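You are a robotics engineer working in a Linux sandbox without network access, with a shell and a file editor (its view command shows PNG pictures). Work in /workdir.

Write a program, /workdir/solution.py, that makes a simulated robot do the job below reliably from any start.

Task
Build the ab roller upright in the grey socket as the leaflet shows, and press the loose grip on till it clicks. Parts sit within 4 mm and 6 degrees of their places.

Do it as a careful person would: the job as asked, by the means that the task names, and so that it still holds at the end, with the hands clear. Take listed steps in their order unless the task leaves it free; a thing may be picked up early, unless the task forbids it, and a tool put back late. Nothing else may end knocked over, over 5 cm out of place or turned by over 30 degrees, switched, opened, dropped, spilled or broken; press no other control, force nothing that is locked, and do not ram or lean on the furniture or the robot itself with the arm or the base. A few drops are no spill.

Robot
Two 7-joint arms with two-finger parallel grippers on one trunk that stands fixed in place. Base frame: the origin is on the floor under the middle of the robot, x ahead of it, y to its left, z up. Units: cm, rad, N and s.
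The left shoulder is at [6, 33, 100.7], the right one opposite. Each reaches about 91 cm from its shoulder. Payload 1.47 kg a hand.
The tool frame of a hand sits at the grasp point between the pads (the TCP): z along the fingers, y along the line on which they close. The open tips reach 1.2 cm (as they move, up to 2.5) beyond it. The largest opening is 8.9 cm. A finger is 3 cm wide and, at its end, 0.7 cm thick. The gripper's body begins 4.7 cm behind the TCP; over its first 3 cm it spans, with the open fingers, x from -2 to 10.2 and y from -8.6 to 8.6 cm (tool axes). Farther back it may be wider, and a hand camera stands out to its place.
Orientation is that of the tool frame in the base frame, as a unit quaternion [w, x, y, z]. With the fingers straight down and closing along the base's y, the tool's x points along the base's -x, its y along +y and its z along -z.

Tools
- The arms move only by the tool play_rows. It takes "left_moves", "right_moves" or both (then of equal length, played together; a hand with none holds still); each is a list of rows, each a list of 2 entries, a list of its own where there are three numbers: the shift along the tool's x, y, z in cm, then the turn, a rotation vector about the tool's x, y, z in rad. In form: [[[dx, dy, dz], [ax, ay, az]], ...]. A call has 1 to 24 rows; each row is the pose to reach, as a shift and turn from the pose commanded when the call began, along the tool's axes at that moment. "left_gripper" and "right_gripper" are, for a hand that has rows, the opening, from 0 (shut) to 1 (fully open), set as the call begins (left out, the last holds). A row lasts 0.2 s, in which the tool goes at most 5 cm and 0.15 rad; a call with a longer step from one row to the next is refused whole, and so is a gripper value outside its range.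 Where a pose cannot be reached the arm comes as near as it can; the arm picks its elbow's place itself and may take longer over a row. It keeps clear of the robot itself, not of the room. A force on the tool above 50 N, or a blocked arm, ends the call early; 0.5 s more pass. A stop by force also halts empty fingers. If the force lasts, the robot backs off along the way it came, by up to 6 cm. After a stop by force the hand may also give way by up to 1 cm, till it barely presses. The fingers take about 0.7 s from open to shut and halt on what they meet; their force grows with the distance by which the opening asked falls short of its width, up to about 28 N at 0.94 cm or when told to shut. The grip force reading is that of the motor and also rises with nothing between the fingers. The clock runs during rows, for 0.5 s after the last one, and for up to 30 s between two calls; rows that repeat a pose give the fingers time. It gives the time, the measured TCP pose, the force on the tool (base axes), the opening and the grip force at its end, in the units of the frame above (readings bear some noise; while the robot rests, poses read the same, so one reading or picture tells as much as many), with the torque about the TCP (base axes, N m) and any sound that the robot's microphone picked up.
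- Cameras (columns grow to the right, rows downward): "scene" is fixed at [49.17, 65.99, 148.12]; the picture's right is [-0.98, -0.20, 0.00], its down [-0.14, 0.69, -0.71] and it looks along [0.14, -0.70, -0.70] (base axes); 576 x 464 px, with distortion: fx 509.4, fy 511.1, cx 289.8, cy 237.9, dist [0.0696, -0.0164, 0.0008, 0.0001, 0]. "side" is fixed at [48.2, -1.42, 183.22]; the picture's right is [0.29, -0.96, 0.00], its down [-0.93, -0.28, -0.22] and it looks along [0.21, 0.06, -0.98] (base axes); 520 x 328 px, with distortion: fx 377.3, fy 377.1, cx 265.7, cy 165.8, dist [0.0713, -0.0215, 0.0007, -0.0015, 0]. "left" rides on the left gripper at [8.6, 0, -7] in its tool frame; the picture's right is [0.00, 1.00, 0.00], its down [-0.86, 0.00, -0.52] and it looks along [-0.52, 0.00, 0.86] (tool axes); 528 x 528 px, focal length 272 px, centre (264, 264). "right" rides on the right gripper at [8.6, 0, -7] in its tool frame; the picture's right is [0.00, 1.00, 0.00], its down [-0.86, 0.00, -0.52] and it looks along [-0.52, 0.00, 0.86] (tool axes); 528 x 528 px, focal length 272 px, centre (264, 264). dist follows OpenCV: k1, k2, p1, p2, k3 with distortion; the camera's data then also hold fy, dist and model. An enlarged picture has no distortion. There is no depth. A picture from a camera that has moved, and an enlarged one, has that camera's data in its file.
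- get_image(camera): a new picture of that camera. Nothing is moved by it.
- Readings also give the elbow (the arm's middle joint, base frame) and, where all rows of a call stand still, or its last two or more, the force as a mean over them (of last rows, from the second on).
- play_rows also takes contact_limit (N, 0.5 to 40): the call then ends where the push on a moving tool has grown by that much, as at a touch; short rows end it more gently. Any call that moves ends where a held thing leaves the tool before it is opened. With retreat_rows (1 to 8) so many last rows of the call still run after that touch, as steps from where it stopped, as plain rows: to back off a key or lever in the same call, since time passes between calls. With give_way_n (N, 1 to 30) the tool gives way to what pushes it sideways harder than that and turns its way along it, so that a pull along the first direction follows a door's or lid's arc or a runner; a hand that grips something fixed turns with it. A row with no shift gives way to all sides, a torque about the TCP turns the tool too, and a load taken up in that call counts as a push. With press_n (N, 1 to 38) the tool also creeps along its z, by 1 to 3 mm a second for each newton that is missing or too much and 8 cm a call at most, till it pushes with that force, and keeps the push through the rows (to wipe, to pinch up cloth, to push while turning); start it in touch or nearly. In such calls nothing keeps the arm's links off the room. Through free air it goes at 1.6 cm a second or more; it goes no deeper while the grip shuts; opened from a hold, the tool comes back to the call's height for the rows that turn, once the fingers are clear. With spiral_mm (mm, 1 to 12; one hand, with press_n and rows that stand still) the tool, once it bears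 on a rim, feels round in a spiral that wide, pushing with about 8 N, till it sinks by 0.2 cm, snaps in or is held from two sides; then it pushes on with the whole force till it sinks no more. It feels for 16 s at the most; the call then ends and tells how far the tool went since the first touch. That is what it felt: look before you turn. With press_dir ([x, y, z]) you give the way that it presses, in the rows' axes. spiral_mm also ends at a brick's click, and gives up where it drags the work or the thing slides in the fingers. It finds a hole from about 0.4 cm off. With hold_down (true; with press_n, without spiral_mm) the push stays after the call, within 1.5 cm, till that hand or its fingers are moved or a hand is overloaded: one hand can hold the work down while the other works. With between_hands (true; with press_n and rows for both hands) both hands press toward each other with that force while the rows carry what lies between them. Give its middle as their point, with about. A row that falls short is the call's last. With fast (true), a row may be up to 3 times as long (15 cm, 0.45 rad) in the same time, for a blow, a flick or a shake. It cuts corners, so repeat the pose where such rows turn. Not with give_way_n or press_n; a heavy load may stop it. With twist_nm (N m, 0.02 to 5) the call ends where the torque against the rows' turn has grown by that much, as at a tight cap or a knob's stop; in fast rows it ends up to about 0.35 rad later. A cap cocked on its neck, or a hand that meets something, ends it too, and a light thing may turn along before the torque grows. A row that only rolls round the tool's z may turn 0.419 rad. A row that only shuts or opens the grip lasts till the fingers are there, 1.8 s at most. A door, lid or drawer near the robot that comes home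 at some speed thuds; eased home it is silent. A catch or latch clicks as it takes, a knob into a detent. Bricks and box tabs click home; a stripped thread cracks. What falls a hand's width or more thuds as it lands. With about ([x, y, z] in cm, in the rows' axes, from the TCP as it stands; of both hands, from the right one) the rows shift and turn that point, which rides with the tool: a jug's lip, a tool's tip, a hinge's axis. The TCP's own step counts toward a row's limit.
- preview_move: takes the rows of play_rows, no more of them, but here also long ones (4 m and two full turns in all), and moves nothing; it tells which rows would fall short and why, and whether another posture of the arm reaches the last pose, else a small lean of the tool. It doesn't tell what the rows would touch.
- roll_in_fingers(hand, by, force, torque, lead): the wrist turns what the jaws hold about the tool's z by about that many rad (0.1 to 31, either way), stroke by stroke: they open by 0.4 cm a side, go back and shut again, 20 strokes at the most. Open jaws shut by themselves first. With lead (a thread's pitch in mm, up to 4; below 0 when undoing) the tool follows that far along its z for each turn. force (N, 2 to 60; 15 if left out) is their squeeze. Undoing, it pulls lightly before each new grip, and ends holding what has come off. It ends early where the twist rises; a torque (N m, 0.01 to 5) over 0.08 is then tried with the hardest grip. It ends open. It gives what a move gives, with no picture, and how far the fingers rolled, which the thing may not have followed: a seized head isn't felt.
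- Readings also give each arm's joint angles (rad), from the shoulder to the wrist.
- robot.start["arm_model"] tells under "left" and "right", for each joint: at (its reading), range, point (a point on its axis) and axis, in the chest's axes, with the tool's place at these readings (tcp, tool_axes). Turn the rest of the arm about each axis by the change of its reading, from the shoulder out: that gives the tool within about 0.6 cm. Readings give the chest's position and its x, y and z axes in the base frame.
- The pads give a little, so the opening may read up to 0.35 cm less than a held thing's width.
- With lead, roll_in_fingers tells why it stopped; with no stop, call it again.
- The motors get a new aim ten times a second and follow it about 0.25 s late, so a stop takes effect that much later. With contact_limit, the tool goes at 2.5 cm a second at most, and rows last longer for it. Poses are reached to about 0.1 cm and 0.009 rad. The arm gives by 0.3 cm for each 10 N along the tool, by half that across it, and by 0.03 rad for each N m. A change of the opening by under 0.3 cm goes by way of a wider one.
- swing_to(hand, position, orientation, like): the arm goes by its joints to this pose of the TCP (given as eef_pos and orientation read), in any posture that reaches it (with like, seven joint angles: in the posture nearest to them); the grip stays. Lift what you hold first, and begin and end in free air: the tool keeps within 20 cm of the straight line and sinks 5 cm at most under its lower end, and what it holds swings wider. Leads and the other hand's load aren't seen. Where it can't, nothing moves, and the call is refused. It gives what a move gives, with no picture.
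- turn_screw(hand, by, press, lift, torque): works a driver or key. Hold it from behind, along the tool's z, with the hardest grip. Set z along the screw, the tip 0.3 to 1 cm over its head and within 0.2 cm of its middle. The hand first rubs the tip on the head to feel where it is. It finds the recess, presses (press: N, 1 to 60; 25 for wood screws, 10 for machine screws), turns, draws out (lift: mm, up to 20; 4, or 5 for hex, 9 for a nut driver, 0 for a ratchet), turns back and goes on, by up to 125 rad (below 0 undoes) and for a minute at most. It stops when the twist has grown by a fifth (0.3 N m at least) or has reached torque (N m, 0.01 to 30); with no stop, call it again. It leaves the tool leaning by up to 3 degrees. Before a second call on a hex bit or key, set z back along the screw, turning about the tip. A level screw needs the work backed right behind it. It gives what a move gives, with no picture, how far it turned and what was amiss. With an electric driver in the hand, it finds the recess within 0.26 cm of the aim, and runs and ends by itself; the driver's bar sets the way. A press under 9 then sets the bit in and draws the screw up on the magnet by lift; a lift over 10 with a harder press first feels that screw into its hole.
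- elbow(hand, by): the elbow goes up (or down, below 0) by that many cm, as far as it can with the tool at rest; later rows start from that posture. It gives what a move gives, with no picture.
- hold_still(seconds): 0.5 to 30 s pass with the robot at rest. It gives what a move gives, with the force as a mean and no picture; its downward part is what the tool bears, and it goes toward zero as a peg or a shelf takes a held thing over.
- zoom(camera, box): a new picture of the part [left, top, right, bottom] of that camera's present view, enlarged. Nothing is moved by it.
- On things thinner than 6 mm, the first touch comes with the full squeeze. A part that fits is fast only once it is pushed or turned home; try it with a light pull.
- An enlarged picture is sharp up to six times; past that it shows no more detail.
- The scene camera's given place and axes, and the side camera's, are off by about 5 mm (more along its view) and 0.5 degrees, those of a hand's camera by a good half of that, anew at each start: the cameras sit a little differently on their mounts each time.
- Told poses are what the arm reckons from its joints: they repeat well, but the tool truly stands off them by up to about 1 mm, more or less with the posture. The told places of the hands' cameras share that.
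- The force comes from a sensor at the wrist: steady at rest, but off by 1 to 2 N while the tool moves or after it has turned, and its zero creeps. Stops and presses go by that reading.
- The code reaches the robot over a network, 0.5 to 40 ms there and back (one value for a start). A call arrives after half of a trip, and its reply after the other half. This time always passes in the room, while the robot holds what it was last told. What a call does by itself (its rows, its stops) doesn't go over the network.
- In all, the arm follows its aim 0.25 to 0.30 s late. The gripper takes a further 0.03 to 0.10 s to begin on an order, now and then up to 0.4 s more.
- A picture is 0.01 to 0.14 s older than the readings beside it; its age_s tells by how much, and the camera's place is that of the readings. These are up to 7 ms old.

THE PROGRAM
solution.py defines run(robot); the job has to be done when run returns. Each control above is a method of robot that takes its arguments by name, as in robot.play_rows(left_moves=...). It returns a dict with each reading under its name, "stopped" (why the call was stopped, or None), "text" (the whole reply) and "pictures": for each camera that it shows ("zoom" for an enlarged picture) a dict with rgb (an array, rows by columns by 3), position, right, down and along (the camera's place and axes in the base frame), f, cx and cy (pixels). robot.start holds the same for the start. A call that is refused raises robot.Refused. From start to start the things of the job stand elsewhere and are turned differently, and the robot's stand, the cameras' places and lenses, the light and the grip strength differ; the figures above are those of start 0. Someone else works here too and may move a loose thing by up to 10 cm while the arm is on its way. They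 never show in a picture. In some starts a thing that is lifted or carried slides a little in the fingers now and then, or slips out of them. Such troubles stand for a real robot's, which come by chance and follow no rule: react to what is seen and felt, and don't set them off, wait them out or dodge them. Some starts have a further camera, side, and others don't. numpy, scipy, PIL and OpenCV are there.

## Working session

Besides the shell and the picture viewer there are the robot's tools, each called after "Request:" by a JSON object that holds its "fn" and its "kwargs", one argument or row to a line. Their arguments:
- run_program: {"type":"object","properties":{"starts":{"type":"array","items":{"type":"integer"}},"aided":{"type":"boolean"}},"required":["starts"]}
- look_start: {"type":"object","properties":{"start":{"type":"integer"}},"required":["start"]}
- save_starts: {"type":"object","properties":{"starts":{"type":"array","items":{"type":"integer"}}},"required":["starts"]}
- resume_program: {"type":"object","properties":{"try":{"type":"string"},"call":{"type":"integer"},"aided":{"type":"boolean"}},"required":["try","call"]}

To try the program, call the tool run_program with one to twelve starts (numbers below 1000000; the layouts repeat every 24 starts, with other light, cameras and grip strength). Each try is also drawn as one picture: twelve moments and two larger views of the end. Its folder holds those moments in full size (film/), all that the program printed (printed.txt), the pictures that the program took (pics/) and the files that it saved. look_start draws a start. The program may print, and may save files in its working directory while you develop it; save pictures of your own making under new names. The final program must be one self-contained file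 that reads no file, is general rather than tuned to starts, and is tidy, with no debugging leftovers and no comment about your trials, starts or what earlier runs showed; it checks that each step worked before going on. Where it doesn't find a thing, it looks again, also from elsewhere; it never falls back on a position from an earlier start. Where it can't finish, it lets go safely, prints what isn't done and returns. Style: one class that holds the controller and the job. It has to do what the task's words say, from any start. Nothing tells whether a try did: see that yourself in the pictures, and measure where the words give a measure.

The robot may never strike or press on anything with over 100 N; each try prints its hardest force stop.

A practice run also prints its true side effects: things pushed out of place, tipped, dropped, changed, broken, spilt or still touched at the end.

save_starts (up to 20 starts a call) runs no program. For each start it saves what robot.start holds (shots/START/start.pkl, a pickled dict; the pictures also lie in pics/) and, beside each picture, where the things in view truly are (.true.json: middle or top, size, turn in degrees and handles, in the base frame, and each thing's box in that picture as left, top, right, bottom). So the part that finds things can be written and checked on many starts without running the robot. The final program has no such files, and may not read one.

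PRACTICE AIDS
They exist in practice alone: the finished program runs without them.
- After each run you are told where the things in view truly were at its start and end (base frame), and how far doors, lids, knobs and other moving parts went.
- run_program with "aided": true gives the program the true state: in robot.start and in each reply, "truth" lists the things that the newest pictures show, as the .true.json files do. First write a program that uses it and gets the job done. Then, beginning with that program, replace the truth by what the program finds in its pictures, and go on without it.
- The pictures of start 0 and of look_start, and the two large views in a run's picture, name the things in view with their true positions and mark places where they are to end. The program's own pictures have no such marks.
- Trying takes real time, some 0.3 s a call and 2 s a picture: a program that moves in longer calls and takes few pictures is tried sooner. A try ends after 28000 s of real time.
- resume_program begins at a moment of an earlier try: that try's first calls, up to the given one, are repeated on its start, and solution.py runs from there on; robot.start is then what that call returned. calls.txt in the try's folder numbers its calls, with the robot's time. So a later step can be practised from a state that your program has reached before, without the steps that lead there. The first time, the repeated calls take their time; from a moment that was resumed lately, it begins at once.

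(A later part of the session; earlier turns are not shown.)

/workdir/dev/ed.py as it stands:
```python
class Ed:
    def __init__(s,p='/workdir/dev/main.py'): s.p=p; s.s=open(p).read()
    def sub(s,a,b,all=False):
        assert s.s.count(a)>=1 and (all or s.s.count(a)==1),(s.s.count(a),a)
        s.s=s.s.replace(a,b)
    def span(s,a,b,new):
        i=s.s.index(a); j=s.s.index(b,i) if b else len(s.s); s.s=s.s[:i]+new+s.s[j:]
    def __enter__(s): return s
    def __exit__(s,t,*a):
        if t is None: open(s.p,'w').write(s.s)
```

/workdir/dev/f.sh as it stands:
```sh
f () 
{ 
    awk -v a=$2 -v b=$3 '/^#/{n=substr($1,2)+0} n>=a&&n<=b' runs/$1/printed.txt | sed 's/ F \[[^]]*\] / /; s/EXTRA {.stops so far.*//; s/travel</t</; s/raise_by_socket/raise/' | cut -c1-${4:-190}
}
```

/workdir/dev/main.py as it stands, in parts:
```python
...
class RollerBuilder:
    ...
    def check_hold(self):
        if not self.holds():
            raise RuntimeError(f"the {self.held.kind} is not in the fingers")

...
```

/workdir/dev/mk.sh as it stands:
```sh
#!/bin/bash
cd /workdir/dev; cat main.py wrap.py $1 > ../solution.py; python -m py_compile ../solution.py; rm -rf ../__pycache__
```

Request:
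{"fn": "run_program", "kwargs": {
  "starts": [67,68,69],
  "aided": true
}}

```text
start 67: the program ran to its end; ended at 549 s after 380 calls; force stops 0; side effects: roller wheel was dropped, not set down; picture: runs/024_start67/film.png
truly, at the start (base frame, cm): roller axle middle [55.5, 22.7, 77.5], turned -3.0 degrees; spacer ring middle [59.3, -20.3, 74.5], turned -25.0 degrees; roller wheel middle [71.2, 16.1, 75.5], turned -171.0 degrees; roller wheel middle [76.0, -22.0, 75.5], turned -29.0 degrees; spacer ring middle [59.7, -28.4, 74.5], turned -67.0 degrees; roller grip middle [57.9, -38.8, 79.2], turned -55.0 degrees; axle rest middle [55.7, 24.8, 75.7], turned -93.0 degrees
truly, at the end (base frame, cm): roller axle middle [71.0, -5.9, 88.5], turned -27.0 degrees; spacer ring middle [70.9, -5.9, 86.5], turned -17.0 degrees; roller wheel middle [70.9, -5.9, 88.5], turned -163.0 degrees; roller wheel middle [71.0, -5.9, 91.5], turned 127.0 degrees; spacer ring middle [71.0, -6.0, 93.5], turned -49.0 degrees; roller grip middle [71.0, -5.9, 99.3], turned -28.0 degrees; axle rest middle [55.6, 24.8, 75.7], turned -93.0 degrees
                                                                                                                                                                                                                                                                                                                                                                                                                                                                                                                                                                                                                                                                                                                                                                                                                                                                                                                                                                                                                                                                                                                                                                                                                                                         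                                                                                                                                                                                                                                                                                                                                                                                                                                                                                                                                                                                                                                                                                                                                                                                                                                                                                                                                                                                                                                                                                                                                                                                                                                                                                                                                       end

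start 68: the program ran to its end; ended at 454 s after 317 calls; force stops 0; side effects: roller wheel on the floor; roller wheel was dropped, not set down; picture: runs/024_start68/film.png
truly, at the start (base frame, cm): roller axle middle [55.7, 16.4, 77.5], turned 13.0 degrees; spacer ring middle [52.9, -9.8, 74.5], turned -65.0 degrees; roller wheel middle [73.5, 10.1, 75.5], turned -174.0 degrees; roller wheel middle [71.7, -23.4, 75.5], turned -12.0 degrees; spacer ring middle [54.2, -25.5, 74.5], turned -59.0 degrees; roller grip middle [74.3, -40.4, 79.2], turned -85.0 degrees; axle rest middle [55.3, 18.4, 75.7], turned -77.0 degrees
truly, at the end (base frame, cm): roller axle middle [71.1, -6.0, 88.5], turned -22.0 degrees; spacer ring middle [71.0, -6.1, 86.5], turned -71.0 degrees; roller wheel middle [-139.9, 335.2, 1.5], turned 179.0 degrees; roller wheel middle [71.0, -6.1, 88.5], turned 54.0 degrees; spacer ring middle [54.2, -25.5, 74.5], turned -59.0 degrees; roller grip middle [74.3, -40.4, 79.2], turned -85.0 degrees; axle rest middle [55.3, 18.4, 75.7], turned -77.0 degrees
                                                                                                                                                                                                                                                                                                                                                                                                                                                                                                                                                                                                                                                                                                                                                                                                                                                                                                                                                                                                                                                                                                                                                                                                                                                                                                                   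                                                                                                                                                                                                                                                                                                                                                                                                                                                                                                                                                                                                                                                                                                                                                                                                                                                                                                                                                                                                                                                                                                                                                                                                                                                                             end

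start 69: the program ran to its end; ended at 688 s after 478 calls; force stops 0; side effects: roller wheel was dropped, not set down; roller wheel was dropped, not set down; picture: runs/024_start69/film.png
truly, at the start (base frame, cm): roller axle middle [55.2, 12.8, 77.5], turned 9.0 degrees; spacer ring middle [59.6, -18.3, 74.5], turned -46.0 degrees; roller wheel middle [75.5, 24.1, 75.5], turned -119.0 degrees; roller wheel middle [75.7, -23.3, 75.5], turned -27.0 degrees; spacer ring middle [60.0, -28.9, 74.5], turned -7.0 degrees; roller grip middle [58.2, -42.1, 79.2], turned -117.0 degrees; axle rest middle [54.9, 14.8, 75.7], turned -81.0 degrees
truly, at the end (base frame, cm): roller axle middle [71.0, -6.0, 88.5], turned -19.0 degrees; spacer ring middle [71.0, -6.0, 86.5], turned -35.0 degrees; roller wheel middle [71.1, -6.0, 91.5], turned -162.0 degrees; roller wheel middle [71.0, -5.9, 88.5], turned 125.0 degrees; spacer ring middle [71.0, -5.9, 93.5], turned 9.0 degrees; roller grip middle [71.0, -6.0, 99.3], turned -12.0 degrees; axle rest middle [54.9, 14.8, 75.7], turned -81.0 degrees
                                                                                                                                                                                                                                                                                                                                                                                                                                                                                                                                                                                                                                                                                                                                                                                                                                                                                                                                                                                                                                                                                                                                                                                                                                                                                                          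                                                                                                                                                                                                                                                                                                                                                                                                                                                                                                                                                                                                                                                                                                                                                                                                                                                                                                                                                                                                                                                                                                                                                                                                                                                                                      end
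```

```bash
cd /workdir; python dev/sum.py 024; grep -h "^cpu" runs/024*/printed.txt
```

```text
024_start67 | #77 axle thread STOP in row 10 (left) | !! FAULT wheel at [ 71.9  -8.6 105.1] | !! FAULT wheel at [ 72.3 -10.5 105.1] | !! measure the wheel cannot be made out | Done
      max|j3,j5,j7| [0.5 0.8 1.1] unwinds 1 [('1.5', '[1]'), ('0.5', '[-1, 1]')]
024_start68 | #69 axle thread STOP in row 11 (left) | !! FAULT wheel at [ 71.4  -3.1 105.1] | Trouble: no loose wheel is to be seen where a hand can take it. | Trouble: no loose wheel is to be seen where a hand can take it. | Not done: wheel, ring, grip not built in.
      max|j3,j5,j7| [0.6 0.8 1.4] unwinds 1 [('-0.5', '[0]')]
024_start69 | #56 axle slid [-0.4  0.   0.1] tilt 0 in travel<raise_by_socket<bring | !! FAULT wheel at [ 71.9  -8.6 105. ] | !! FAULT wheel at [ 70.8   0.5 105.1] | !! sits not wheel [ 0.06  0.01 -0.03] slant 1.0 spin -4.5 sup 1.00 [-5] | !! sits not wheel [0.09 0.01 0.  ] slant 1.6 spin -4.5 sup 1.00 [-5] | T:wheel is not in the fingers. | T:wheel is not in the fingers. | #371 ring slid [-0.4  0.   0.1] tilt 2 in swing<travel<raise_by_socket | #407 grip SLIP at [62.22, -42.01, 86.68] | Done
      max|j3,j5,j7| [0.6 0.7 1.5] unwinds 4 [('-0.5', '[-1]'), ('-0.5', '[-1]'), ('-0.5', '[-1, 0]')]
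cpu 45.9
cpu 47.4
cpu 56.3
```

```bash
cd /workdir; . dev/f.sh; for r in 015 016 019 020 021 022 023 024; do echo $r $(python dev/sum.py $r | grep -c "axle thread") of $(ls -d runs/${r}_* | wc -l); done; awk '/sits not wheel/{p=1} /===== ring 4/{p=0} p' runs/024_start69/printed.txt | grep -v "swing\|aim_camera\|go_home" | sed 's/ F \[[^]]*\]//; s/ J \[[^]]*\]//' | head -64 | cut -c1-170
```

```text
015 0 of 8
016 3 of 6
019 0 of 6
020 3 of 6
021 0 of 4
022 1 of 4
023 3 of 4
024 2 of 3
!! sits not wheel [ 0.06  0.01 -0.03] slant 1.0 spin -4.5 sup 1.00 [-5]
===== wheel 2
   fit find_built_in wheel pic 223 [71.05 -5.93 88.46] z [-0.04  1.64 57.28] yaw -90 sup 1.00 err [ 0.05  0.17 -0.04] tilt 180 yaw 121.0
!! sits not wheel [0.09 0.01 0.  ] slant 1.6 spin -4.5 sup 1.00 [-5]
   plan right cost 2.3 lean 0.52 out [-0.    0.03  1.  ] at [71.1 -5.9 88.5]
#225 323.0 set_fingers<travel<take r [44.04, -28.99, 106.9] w 3.56 0.0   
   fit take wheel pic 232 [71.08 -6.04 88.46] z [-0.04  1.64 57.28] yaw -95 sup 0.78 err [ 0.08  0.06 -0.04] tilt 180 yaw 121.0
#233 332.9 take r [74.37, -12.49, 90.26] w 3.56 0.1   
#234 334.7 set_fingers<take r [74.29, -12.45, 90.25] w 1.85 27.1   
#235 335.7 take r [74.4, -12.42, 90.71] w 1.85 26.8 IN [-0.3 -7.   1.7] tilt 180  
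#236 338.7 turn_into_line r [74.84, -12.17, 90.63] w 1.85 27.0 IN [-0.3 -7.   1.7] tilt 179  
#237 341.0 lower r [74.75, -12.09, 90.07] w 1.85 26.6 IN [-0.3 -7.1  1.7] tilt 178  
#238 342.6 set_fingers<let_go r [74.75, -12.11, 89.94] w 3.59 0.1 IN [-0.2 -7.2  1.6] tilt 180  
#239 345.8 let_go r [69.15, -16.27, 95.87] w 3.59 0.2   
===== wheel 2
   fit find_built_in wheel pic 242 [71.03 -5.84 88.51] z [-0.43 -2.79 57.23] yaw -90 sup 0.97 err [0.03 0.06 0.01] tilt 180 yaw 125.0
   sits wheel [-0.15  0.02  0.09] slant 2.8 spin -0.5 sup 0.97 [-1]
===== wheel 3
   survey ring [ 60.03 -28.71  74.5 ] 1.00; grip [ 58.34 -41.95  79.07] 1.00; wheel [73.82  7.22 76.7 ] 0.97; wheel [63.67 53.61 75.5 ] 0.00
   fit fit_disc wheel pic 249 [74.24  6.99 75.5 ] z [ 0.   0.  57.3] yaw -0 sup 0.45 err [ 0.04  0.19 -0.7 ] tilt 6 yaw -134.0
   fit fit_disc wheel pic 249 [74.19  6.89 76.17] z [ 0.64  6.21 56.96] yaw -0 sup 0.99 err [-0.01  0.09 -0.03] tilt 6 yaw -134.0
   measured wheel [74.19  6.89 76.17] z [ 0.64  6.21 56.96] yaw 10 sup 0.99 err [-0.01  0.09 -0.03] tilt 6 yaw -134.0
   plan left cost 2.6 lean 0.52 out [0.01 0.11 0.99] at [74.2  6.9 76.2]
#250 364.1 set_fingers<travel<take l [63.64, 10.97, 88.37] w 3.56 0.1   
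   fit take wheel pic 254 [74.22  6.85 76.17] z [ 0.5   6.22 56.96] yaw 11 sup 1.00 err [ 0.02  0.05 -0.03] tilt 6 yaw -134.0
#255 370.5 take l [78.92, 12.62, 77.2] w 3.56 0.1   
#256 372.1 set_fingers<take l [78.92, 12.62, 77.23] w 1.85 26.6   
#257 373.8 take l [78.87, 12.55, 82.13] w 1.85 27.0 IN [-0.3  7.2  1.8] tilt 7  
#258 376.0 travel<raise_by_socket<bring l [76.28, 22.92, 82.21] w 0.91 2.3 IN [-3.2  7.3  6.7] tilt 0  
Trouble: the wheel is not in the fingers.
===== wheel 3
#259 377.8 set_fingers<let_go<free_hand l [76.2, 22.9, 82.09] w 3.59 0.1 IN [-3.1  7.2  6.6] tilt 0  
#260 379.8 let_go<free_hand l [76.22, 22.97, 88.14] w 3.59 0.1   
   survey ring [ 60.04 -28.69  74.5 ] 1.00; grip [ 58.34 -41.94  79.07] 1.00; wheel [72.34 16.16 75.5 ] 0.97; wheel [63.35 53.5  75.5 ] 0.00
   fit fit_disc wheel pic 273 [72.33 16.08 75.5 ] z [ 0.  -0.  57.3] yaw 0 sup 0.97 err [-0.07  0.08 -0.  ] tilt 0 yaw -127.0
   measured wheel [72.33 16.08 75.5 ] z [ 0.  -0.  57.3] yaw 17 sup 0.97 err [-0.07  0.08 -0.  ] tilt 0 yaw -127.0
   plan left cost 2.5 lean 0.52 out [ 0. -0.  1.] at [72.3 16.1 75.5]
#274 397.7 set_fingers<travel<take l [61.34, 18.92, 87.55] w 3.59 0.1   
#275 399.8 travel<take l [70.87, 8.95, 81.28] w 3.59 0.1   
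   fit take wheel pic 277 [72.36 16.02 75.5 ] z [ 0.  -0.  57.3] yaw 17 sup 1.00 err [-0.04  0.02 -0.  ] tilt 0 yaw -127.0
#278 403.6 take l [71.02, 9.02, 77.19] w 3.59 0.1   
#279 405.4 set_fingers<take l [71.03, 9.02, 77.18] w 1.87 26.6   
#280 407.2 take l [70.97, 8.92, 82.19] w 0.0 21.5 IN [-2.6 -5.6  6.2] tilt 0  
Trouble: the wheel is not in the fingers.
===== wheel 3
#281 408.9 set_fingers<let_go<free_hand l [70.98, 8.92, 82.19] w 3.59 0.0 IN [-2.6 -5.6  6.2] tilt 0  
#282 410.9 let_go<free_hand l [70.96, 8.95, 88.15] w 3.59 0.1   
   survey ring [ 60.04 -28.7   74.5 ] 1.00; grip [ 58.34 -41.95  79.08] 1.00; wheel [72.34 14.59 75.5 ] 0.97; wheel [65.47 53.48 75.5 ] 0.00
   fit fit_disc wheel pic 295 [72.39 14.45 75.5 ] z [ 0.  -0.  57.3] yaw 0 sup 0.97 err [-0.01  0.05 -0.  ] tilt 0 yaw -130.0
   measured wheel [72.39 14.45 75.5 ] z [ 0.  -0.  57.3] yaw 14 sup 0.97 err [-0.01  0.05 -0.  ] tilt 0 yaw -130.0
   plan left cost 2.6 lean 0.52 out [ 0. -0.  1.] at [72.4 14.4 75.5]
#296 429.9 set_fingers<travel<take l [61.52, 17.56, 87.67] w 3.56 0.1   
   fit take wheel pic 300 [72.4  14.49 75.5 ] z [ 0.  -0.  57.3] yaw 14 sup 0.97 err [-0.    0.09 -0.  ] tilt 0 yaw -130.0
#301 436.4 take l [76.64, 20.37, 77.31] w 3.56 0.0   
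#302 438.0 set_fingers<take l [76.61, 20.36, 77.19] w 1.85 26.6   
#303 439.8 take l [76.65, 20.4, 82.31] w 0.0 21.4 IN [-3.3  5.8  6. ] tilt 0  
Trouble: the wheel is not in the fingers.
===== wheel 3
#304 441.6 set_fingers<let_go<free_hand l [76.64, 20.4, 82.21] w 3.59 0.0 IN [-3.2  5.8  5.9] tilt 0  
#305 443.5 let_go<free_hand l [76.68, 20.38, 88.21] w 3.59 0.1   
   survey ring [ 60.03 -28.7   74.5 ] 1.00; grip [ 58.34 -41.95  79.08] 1.00; wheel [72.87 16.07 75.5 ] 0.97; wheel [61.58 53.67 75.5 ] 0.00
   fit fit_disc wheel pic 318 [72.95 15.97 75.5 ] z [ 0.  -0.  57.3] yaw 0 sup 0.97 err [-0.05  0.07 -0.  ] tilt 0 yaw -127.0
   measured wheel [72.95 15.97 75.5 ] z [ 0.  -0.  57.3] yaw 17 sup 0.97 err [-0.05  0.07 -0.  ] tilt 0 yaw -127.0
   plan left cost 2.9 lean 0.52 out [ 0. -0.  1.] at [72.9 16.  75.5]
```

```bash
cd /workdir; export PYTHONPATH=dev:$PYTHONPATH; cat > /tmp/e.py <<'E'
from ed import Ed
with Ed() as e:
    e.sub('''        self.check_hold()
        self.misses.pop()
''','''        self.check_hold()
''')
    e.sub('''        self.check_hold()
        self.loose = [other for other in self.loose if other is not part]''','''        self.check_hold()
        self.misses.pop()
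        self.loose = [other for other in self.loose if other is not part]''')
E
python -B /tmp/e.py; dev/mk.sh
```

```text
(no output)
```

Request:
{"fn": "run_program", "kwargs": {
  "starts": [70,71,72,73,74,75,76,77],
  "aided": true
}}

```text
start 70: the program ran to its end; ended at 426 s after 301 calls; force stops 0; side effects: none; picture: runs/025_start70/film.png
truly, at the start (base frame, cm): roller axle middle [53.1, 13.7, 77.5], turned 2.0 degrees; spacer ring middle [52.6, -13.5, 74.5], turned -52.0 degrees; roller wheel middle [69.8, 11.4, 75.5], turned 178.0 degrees; roller wheel middle [74.1, -21.9, 75.5], turned -50.0 degrees; spacer ring middle [55.8, -21.3, 74.5], turned -25.0 degrees; roller grip middle [70.0, -38.1, 79.2], turned -109.0 degrees; axle rest middle [53.0, 15.7, 75.7], turned -88.0 degrees
truly, at the end (base frame, cm): roller axle middle [71.0, -6.0, 88.5], turned -26.0 degrees; spacer ring middle [71.0, -6.0, 86.5], turned -53.0 degrees; roller wheel middle [71.0, -6.0, 91.5], turned -162.0 degrees; roller wheel middle [71.0, -6.0, 88.5], turned -18.0 degrees; spacer ring middle [71.0, -6.0, 93.5], turned -14.0 degrees; roller grip middle [71.0, -6.0, 99.3], turned -82.0 degrees; axle rest middle [53.0, 15.7, 75.7], turned -88.0 degrees
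                                                                                                                                                                                                                                                                                                                                                                                                                                                                                                                                                                                                                                                                                                                                                                                                                                                                                                                                                                                                                                                                                                                                                                                                                                                                                                                                                                                                                                                                                                                                                                                                                                                                                                                                                                                                                                                                                                                                                                                                                                                                                                                                                                                                                                                                                                                                                                                                                                                                                                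                                                                                                end

start 71: the program ran to its end; ended at 520 s after 342 calls; force stops 0; side effects: none; picture: runs/025_start71/film.png
truly, at the start (base frame, cm): roller axle middle [59.1, 13.5, 77.5], turned 9.0 degrees; spacer ring middle [57.0, -19.7, 74.5], turned -30.0 degrees; roller wheel middle [76.9, 25.4, 75.5], turned -143.0 degrees; roller wheel middle [77.9, -31.9, 75.5], turned -66.0 degrees; spacer ring middle [61.9, -29.7, 74.5], turned -43.0 degrees; roller grip middle [54.5, -37.5, 79.2], turned -93.0 degrees; axle rest middle [58.8, 15.6, 75.7], turned -81.0 degrees
truly, at the end (base frame, cm): roller axle middle [71.0, -6.0, 88.5], turned -27.0 degrees; spacer ring middle [70.9, -6.0, 86.5], turned -22.0 degrees; roller wheel middle [71.0, -6.0, 91.5], turned -162.0 degrees; roller wheel middle [71.0, -6.0, 88.5], turned -18.0 degrees; spacer ring middle [71.0, -6.0, 93.5], turned 27.0 degrees; roller grip middle [71.0, -6.0, 99.3], turned -65.0 degrees; axle rest middle [58.8, 15.5, 75.7], turned -81.0 degrees
                                                                                                                                                                                                                                                                                                                                                                                                                                                                                                                                                                                                                                                                                                                                                                                                                                                                                                                                                                                                                                                                                                                                                                                                                                                                              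                                                                                                                                                                                                                                                                                                                                                                                                                                                                                                                                                                                                                                                                                                                                                                                                                                                                                                                                                                                                                                                                                                                                                                                                                                                                                                                  end

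start 72: the program ran to its end; ended at 567 s after 413 calls; force stops 0; side effects: none; picture: runs/025_start72/film.png
truly, at the start (base frame, cm): roller axle middle [55.4, 19.6, 77.5], turned 2.0 degrees; spacer ring middle [56.7, -18.0, 74.5], turned -51.0 degrees; roller wheel middle [73.7, 14.3, 75.5], turned -157.0 degrees; roller wheel middle [75.7, -24.6, 75.5], turned -41.0 degrees; spacer ring middle [54.3, -25.4, 74.5], turned -73.0 degrees; roller grip middle [54.2, -41.6, 79.2], turned -93.0 degrees; axle rest middle [55.4, 21.6, 75.7], turned -88.0 degrees
truly, at the end (base frame, cm): roller axle middle [71.0, -6.0, 88.5], turned -24.0 degrees; spacer ring middle [71.1, -6.0, 86.5], turned -49.0 degrees; roller wheel middle [71.0, -6.0, 91.5], turned -162.0 degrees; roller wheel middle [71.1, -6.0, 88.5], turned -18.0 degrees; spacer ring middle [71.0, -6.1, 93.5], turned -24.0 degrees; roller grip middle [71.0, -6.0, 99.3], turned -55.0 degrees; axle rest middle [55.3, 21.6, 75.7], turned -88.0 degrees
                                                                                                                                                                                                                                                                                                                                                                                                                                                                                                                                                                                                                                                                                                                                                                                                                                                                                                                                                                                                                                                                                                                                                                                                                                                                                                                                                                                  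                                                                                                                                                                                                                                                                                                                                                                                                                                                                                                                                                                                                                                                                                                                                                                                                                                                                                                                                                                                                                                                                                                                                                                                                              end

start 73: the program ran to its end; ended at 603 s after 438 calls; force stops 0; side effects: none; picture: runs/025_start73/film.png
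truly, at the start (base frame, cm): roller axle middle [54.4, 20.5, 77.5], turned -13.0 degrees; spacer ring middle [62.2, -10.2, 74.5], turned -34.0 degrees; roller wheel middle [75.3, 25.6, 75.5], turned -161.0 degrees; roller wheel middle [72.9, -27.5, 75.5], turned -5.0 degrees; spacer ring middle [57.5, -30.2, 74.5], turned -62.0 degrees; roller grip middle [54.2, -42.6, 79.2], turned -71.0 degrees; axle rest middle [54.9, 22.4, 75.7], turned -103.0 degrees
truly, at the end (base frame, cm): roller axle middle [71.0, -6.0, 88.5], turned -26.0 degrees; spacer ring middle [71.0, -6.0, 86.5], turned -81.0 degrees; roller wheel middle [71.0, -6.0, 91.5], turned -161.0 degrees; roller wheel middle [71.0, -6.0, 88.5], turned -18.0 degrees; spacer ring middle [71.0, -6.0, 93.5], turned -44.0 degrees; roller grip middle [71.0, -6.0, 99.3], turned -143.0 degrees; axle rest middle [54.8, 22.5, 75.7], turned -102.0 degrees
                                                                                                                                                                                                                                                                                                                                                                                                                                                                                                                                                                                                                                                                                                                                                                                                                                                                                                                                                                                                                                                                                                                                                                                                                                                                                                                                                                                                                                                                                                                          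                                                                                                                                                                                                                                                                                                                                                                                                                                                                                                                                                                                                                                                                                                                                                                                                                                                                                                                                                                                                                                                                      end

start 74: the program ran to its end; ended at 546 s after 391 calls; force stops 0; side effects: none; picture: runs/025_start74/film.png
truly, at the start (base frame, cm): roller axle middle [57.6, 25.0, 77.5], turned -10.0 degrees; spacer ring middle [61.7, -9.2, 74.5], turned -94.0 degrees; roller wheel middle [75.3, 24.3, 75.5], turned -148.0 degrees; roller wheel middle [75.9, -32.9, 75.5], turned -11.0 degrees; spacer ring middle [61.0, -19.7, 74.5], turned -9.0 degrees; roller grip middle [62.3, -40.4, 79.2], turned -87.0 degrees; axle rest middle [58.0, 27.0, 75.7], turned -100.0 degrees
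truly, at the end (base frame, cm): roller axle middle [71.0, -6.0, 88.5], turned -25.0 degrees; spacer ring middle [71.0, -6.0, 86.5], turned -87.0 degrees; roller wheel middle [71.0, -6.0, 91.5], turned -163.0 degrees; roller wheel middle [71.0, -6.0, 88.5], turned -18.0 degrees; spacer ring middle [71.0, -5.9, 93.5], turned 43.0 degrees; roller grip middle [71.0, -6.0, 99.3], turned -56.0 degrees; axle rest middle [57.8, 27.0, 75.7], turned -100.0 degrees
                                                                                                                                                                                                                                                                                                                                                                                                                                                                                                                                                                                                                                                                                                                                                                                                                                                                                                                                                                                                                                                                                                                                                                                                                                                                                                                                                                                                                                                                                                                                                                                                                                                                                                                                                                                                                                                                                                                                                                                                                 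                                                                                                                                                                                                                                                                                                                                                                                                                                                                                                                                                                               end

start 75: the program ran to its end; ended at 570 s after 415 calls; force stops 0; side effects: none; picture: runs/025_start75/film.png
truly, at the start (base frame, cm): roller axle middle [56.2, 15.1, 77.5], turned 6.0 degrees; spacer ring middle [53.8, -22.3, 74.5], turned -73.0 degrees; roller wheel middle [73.1, 20.7, 75.5], turned -127.0 degrees; roller wheel middle [73.7, -26.6, 75.5], turned -25.0 degrees; spacer ring middle [54.2, -30.0, 74.5], turned -34.0 degrees; roller grip middle [54.7, -42.6, 79.2], turned -63.0 degrees; axle rest middle [56.0, 17.1, 75.7], turned -84.0 degrees
truly, at the end (base frame, cm): roller axle middle [71.0, -6.0, 88.5], turned -27.0 degrees; spacer ring middle [71.0, -5.9, 86.5], turned -64.0 degrees; roller wheel middle [71.1, -6.0, 91.5], turned -90.0 degrees; roller wheel middle [71.0, -6.0, 88.5], turned -19.0 degrees; spacer ring middle [71.0, -6.0, 93.5], turned -18.0 degrees; roller grip middle [71.0, -6.0, 99.3], turned 6.0 degrees; axle rest middle [56.0, 17.1, 75.7], turned -84.0 degrees
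                                                                                                                                                                                                                                                                                                                                                                                                                                                                                                                                                                                                                                                                                                                                                                                                                                                                                                                                                                                                                                                                                                                                                                                                                                                                                                                                                                                                                                                                                                                                                                                                                                                                                                                                                                                                                                                                                                                                                                                                                                                                                                                                                                                                                                                                                                                                                                                                                                                                                                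                                                                                                end

start 76: the program ran to its end; ended at 446 s after 323 calls; force stops 0; side effects: none; picture: runs/025_start76/film.png
truly, at the start (base frame, cm): roller axle middle [54.9, 13.3, 77.5], turned 8.0 degrees; spacer ring middle [54.2, -21.5, 74.5], turned -53.0 degrees; roller wheel middle [74.6, 17.1, 75.5], turned -114.0 degrees; roller wheel middle [75.9, -26.4, 75.5], turned -23.0 degrees; spacer ring middle [54.7, -30.8, 74.5], turned -42.0 degrees; roller grip middle [58.0, -37.9, 79.2], turned -84.0 degrees; axle rest middle [54.7, 15.3, 75.7], turned -82.0 degrees
truly, at the end (base frame, cm): roller axle middle [71.0, -6.0, 88.5], turned -27.0 degrees; spacer ring middle [71.0, -6.0, 86.5], turned -74.0 degrees; roller wheel middle [71.1, -6.0, 91.5], turned -90.0 degrees; roller wheel middle [71.0, -6.0, 88.5], turned -18.0 degrees; spacer ring middle [71.0, -6.0, 93.5], turned -23.0 degrees; roller grip middle [71.0, -6.0, 99.3], turned -56.0 degrees; axle rest middle [54.7, 15.3, 75.7], turned -82.0 degrees
                                                                                                                                                                                                                                                                                                                                                                                                                                                                                                                                                                                                                                                                                                                                                                                                                                                                                                                                                                                                                                                                                                                                                                                                                                                                              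                                                                                                                                                                                                                                                                                                                                                                                                                                                                                                                                                                                                                                                                                                                                                                                                                                                                                                                                                                                                                                                                                                                                                                                                                                                                                                                  end

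start 77: the program ran to its end; ended at 525 s after 362 calls; force stops 3, the hardest at 50 N; side effects: none; picture: runs/025_start77/film.png
truly, at the start (base frame, cm): roller axle middle [57.7, 9.9, 77.5], turned -4.0 degrees; spacer ring middle [54.4, -15.7, 74.5], turned -36.0 degrees; roller wheel middle [76.3, 25.3, 75.5], turned -142.0 degrees; roller wheel middle [77.3, -27.3, 75.5], turned -38.0 degrees; spacer ring middle [61.4, -23.0, 74.5], turned -56.0 degrees; roller grip middle [62.6, -45.7, 79.2], turned -90.0 degrees; axle rest middle [57.9, 12.0, 75.7], turned -94.0 degrees
truly, at the end (base frame, cm): roller axle middle [71.0, -6.0, 88.5], turned -26.0 degrees; spacer ring middle [71.0, -5.9, 86.5], turned -33.0 degrees; roller wheel middle [71.0, -6.0, 91.5], turned -162.0 degrees; roller wheel middle [71.0, -6.0, 88.5], turned -17.0 degrees; spacer ring middle [71.0, -6.0, 93.5], turned -44.0 degrees; roller grip middle [71.0, -6.0, 99.3], turned -77.0 degrees; axle rest middle [57.8, 12.0, 75.7], turned -94.0 degrees
                                                                                                                                                                                                                                                                                                                                                                                                                                                                                                                                                                                                                                                                                                                                                                                                                                                                                                                                                                                                                                                                                                                                                                                                                                                                                                                                                             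                                                                                                                                                                                                                                                                                                                                                                                                                                                                                                                                                                                                                                                                                                                                                                                                                                                                                                                                                                                                                                                                                                                                                                                                                                   end
```

```bash
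cd /workdir; python dev/sum.py 025
```

```text
025_start70 | #74 axle thread STOP in row 10 (left) | Done
      max|j3,j5,j7| [0.2 0.5 0.9] unwinds 0 [('-0.0', '[0]'), ('0.0', '[0, 0]')]
025_start71 | T:ring is no longer where it was. | Done
      max|j3,j5,j7| [0.7 1.9 0.9] unwinds 10 [('0.0', '[0]'), ('-0.0', '[0, 0]')]
025_start72 | T:wheel is not in the fingers. | #208 wheel SLIP at [66.86, 11.29, 96.44] | #299 ring SLIP at [68.67, -17.52, 107.81] | #386 grip slid [ 0.4 -0.8 -0.1] tilt 3 in swing<travel<aim_camera | #388 grip slid [-1.6  0.5  0.7] tilt 4 in swing<travel<aim_camera | #389 grip slid [-0.7  0.8  0.6] tilt 1 in swing<travel<aim_camera | #390 grip slid [ 0.9 -1.3 -0.2] tilt 4 in swing<travel<aim_camera | #391 grip slid [-0.6  0.6  0. ] tilt 5 in swing<travel<bring | Done
      max|j3,j5,j7| [0.6 1.2 1. ] unwinds 9 [('-0.0', '[0]'), ('0.0', '[0, 0]'), ('0.0', '[0, 0]')]
Traceback (most recent call last):
  File "/workdir/dev/sum.py", line 12, in <module>
    if 'left the' in l: out.append(f"{l.split()[0]} {cur} SLIP at {l[l.index('['):l.index(']')+1]}")
                                                                     ~~~~~~~^^^^^
ValueError: substring not found
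```

```bash
cd /workdir; cat dev/sum.py; cat dev/f.sh; cat dev/mk.sh; wc dev/main.py; ls runs | tail -12
```

```text
import sys,re,glob,numpy as np
for d in sorted(sum((glob.glob(f'/workdir/runs/{a}*') for a in sys.argv[1:]),[]),key=lambda p:(p.split('_')[0],int(re.sub(r'\D','',p.split('_')[1])))):
    out=[];cur=None;last=None
    for l in open(d+'/printed.txt'):
        if l.startswith('====='): cur=l.split()[1];last=None
        m=re.search(r'IN \[(.*?)\] tilt (\d+)',l)
        if m:
            v=np.array(m[1].split(),float)
            if last is not None and .35<np.abs(v-last).max()<2.3 and 'set_fingers' not in l and 'left the' not in l: out.append(f'{l.split()[0]} {cur} slid {(v-last).round(1)} tilt {m[2]} in {l.split()[2]}')
            last=v
        elif l.startswith('#') and 'set_fingers' in l: last=None
        if 'left the' in l: out.append(f"{l.split()[0]} {cur} SLIP at {l[l.index('['):l.index(']')+1]}")
        elif 'STOP' in l and ' lower' not in l and ' press' not in l: out.append(f"{l.split()[0]} {cur} {l.split()[2].split('<')[0]} {l[l.index('STOP'):][:52].strip()}")
        m=re.search(r"'heard': '(.*?)'",l)
        if m and 'left the' not in l and not (m[1]=='snap' and cur=='grip'): out.append(f'{l.split()[0]} {cur} heard {m[1]}')
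        if l.startswith(('!!','Runtime','Not done','Done','Trouble')) and not (out and 'SLIP' in out[-1] and 'not in the fingers' in l) or 'Error' in l: out.append(l.strip()[:110].replace(': the roller stands in its socket, and the grip has clicked.',''))
    o=[]
    for x in out:
        if 'not in the fingers' in x and o and ('FAULT' in o[-1] or 'heard' in o[-1]): continue
        if 'heard thud' in x: continue
        key=re.sub(r'#\d+|row \d+','',x)
        if sum(re.sub(r'#\d+|row \d+','',y)==key for y in o)<2: o.append(x)
    print(d.split('/')[-1],'|',' | '.join(x.replace('Trouble: the ','T:').replace(' hand): touch; the',')') for x in o[:20]))
    J=np.array([eval(m) for m in re.findall(r' J (\[.*?\])',open(d+'/printed.txt').read())])
    if len(J): print('      max|j3,j5,j7|',np.abs(J[:,[2,4,6]]).max(0),'unwinds',open(d+'/printed.txt').read().count('<unwind'), re.findall(r'sits wheel.*spin (\S+) sup \S+ (\[.*\])',open(d+'/printed.txt').read()))
f () 
{ 
    awk -v a=$2 -v b=$3 '/^#/{n=substr($1,2)+0} n>=a&&n<=b' runs/$1/printed.txt | sed 's/ F \[[^]]*\] / /; s/EXTRA {.stops so far.*//; s/travel</t</; s/raise_by_socket/raise/' | cut -c1-${4:-190}
}
#!/bin/bash
cd /workdir/dev; cat main.py wrap.py $1 > ../solution.py; python -m py_compile ../solution.py; rm -rf ../__pycache__
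 1429  8635 72277 dev/main.py
023_start66
024_start67
024_start68
024_start69
025_start70
025_start71
025_start72
025_start73
025_start74
025_start75
025_start76
025_start77
```

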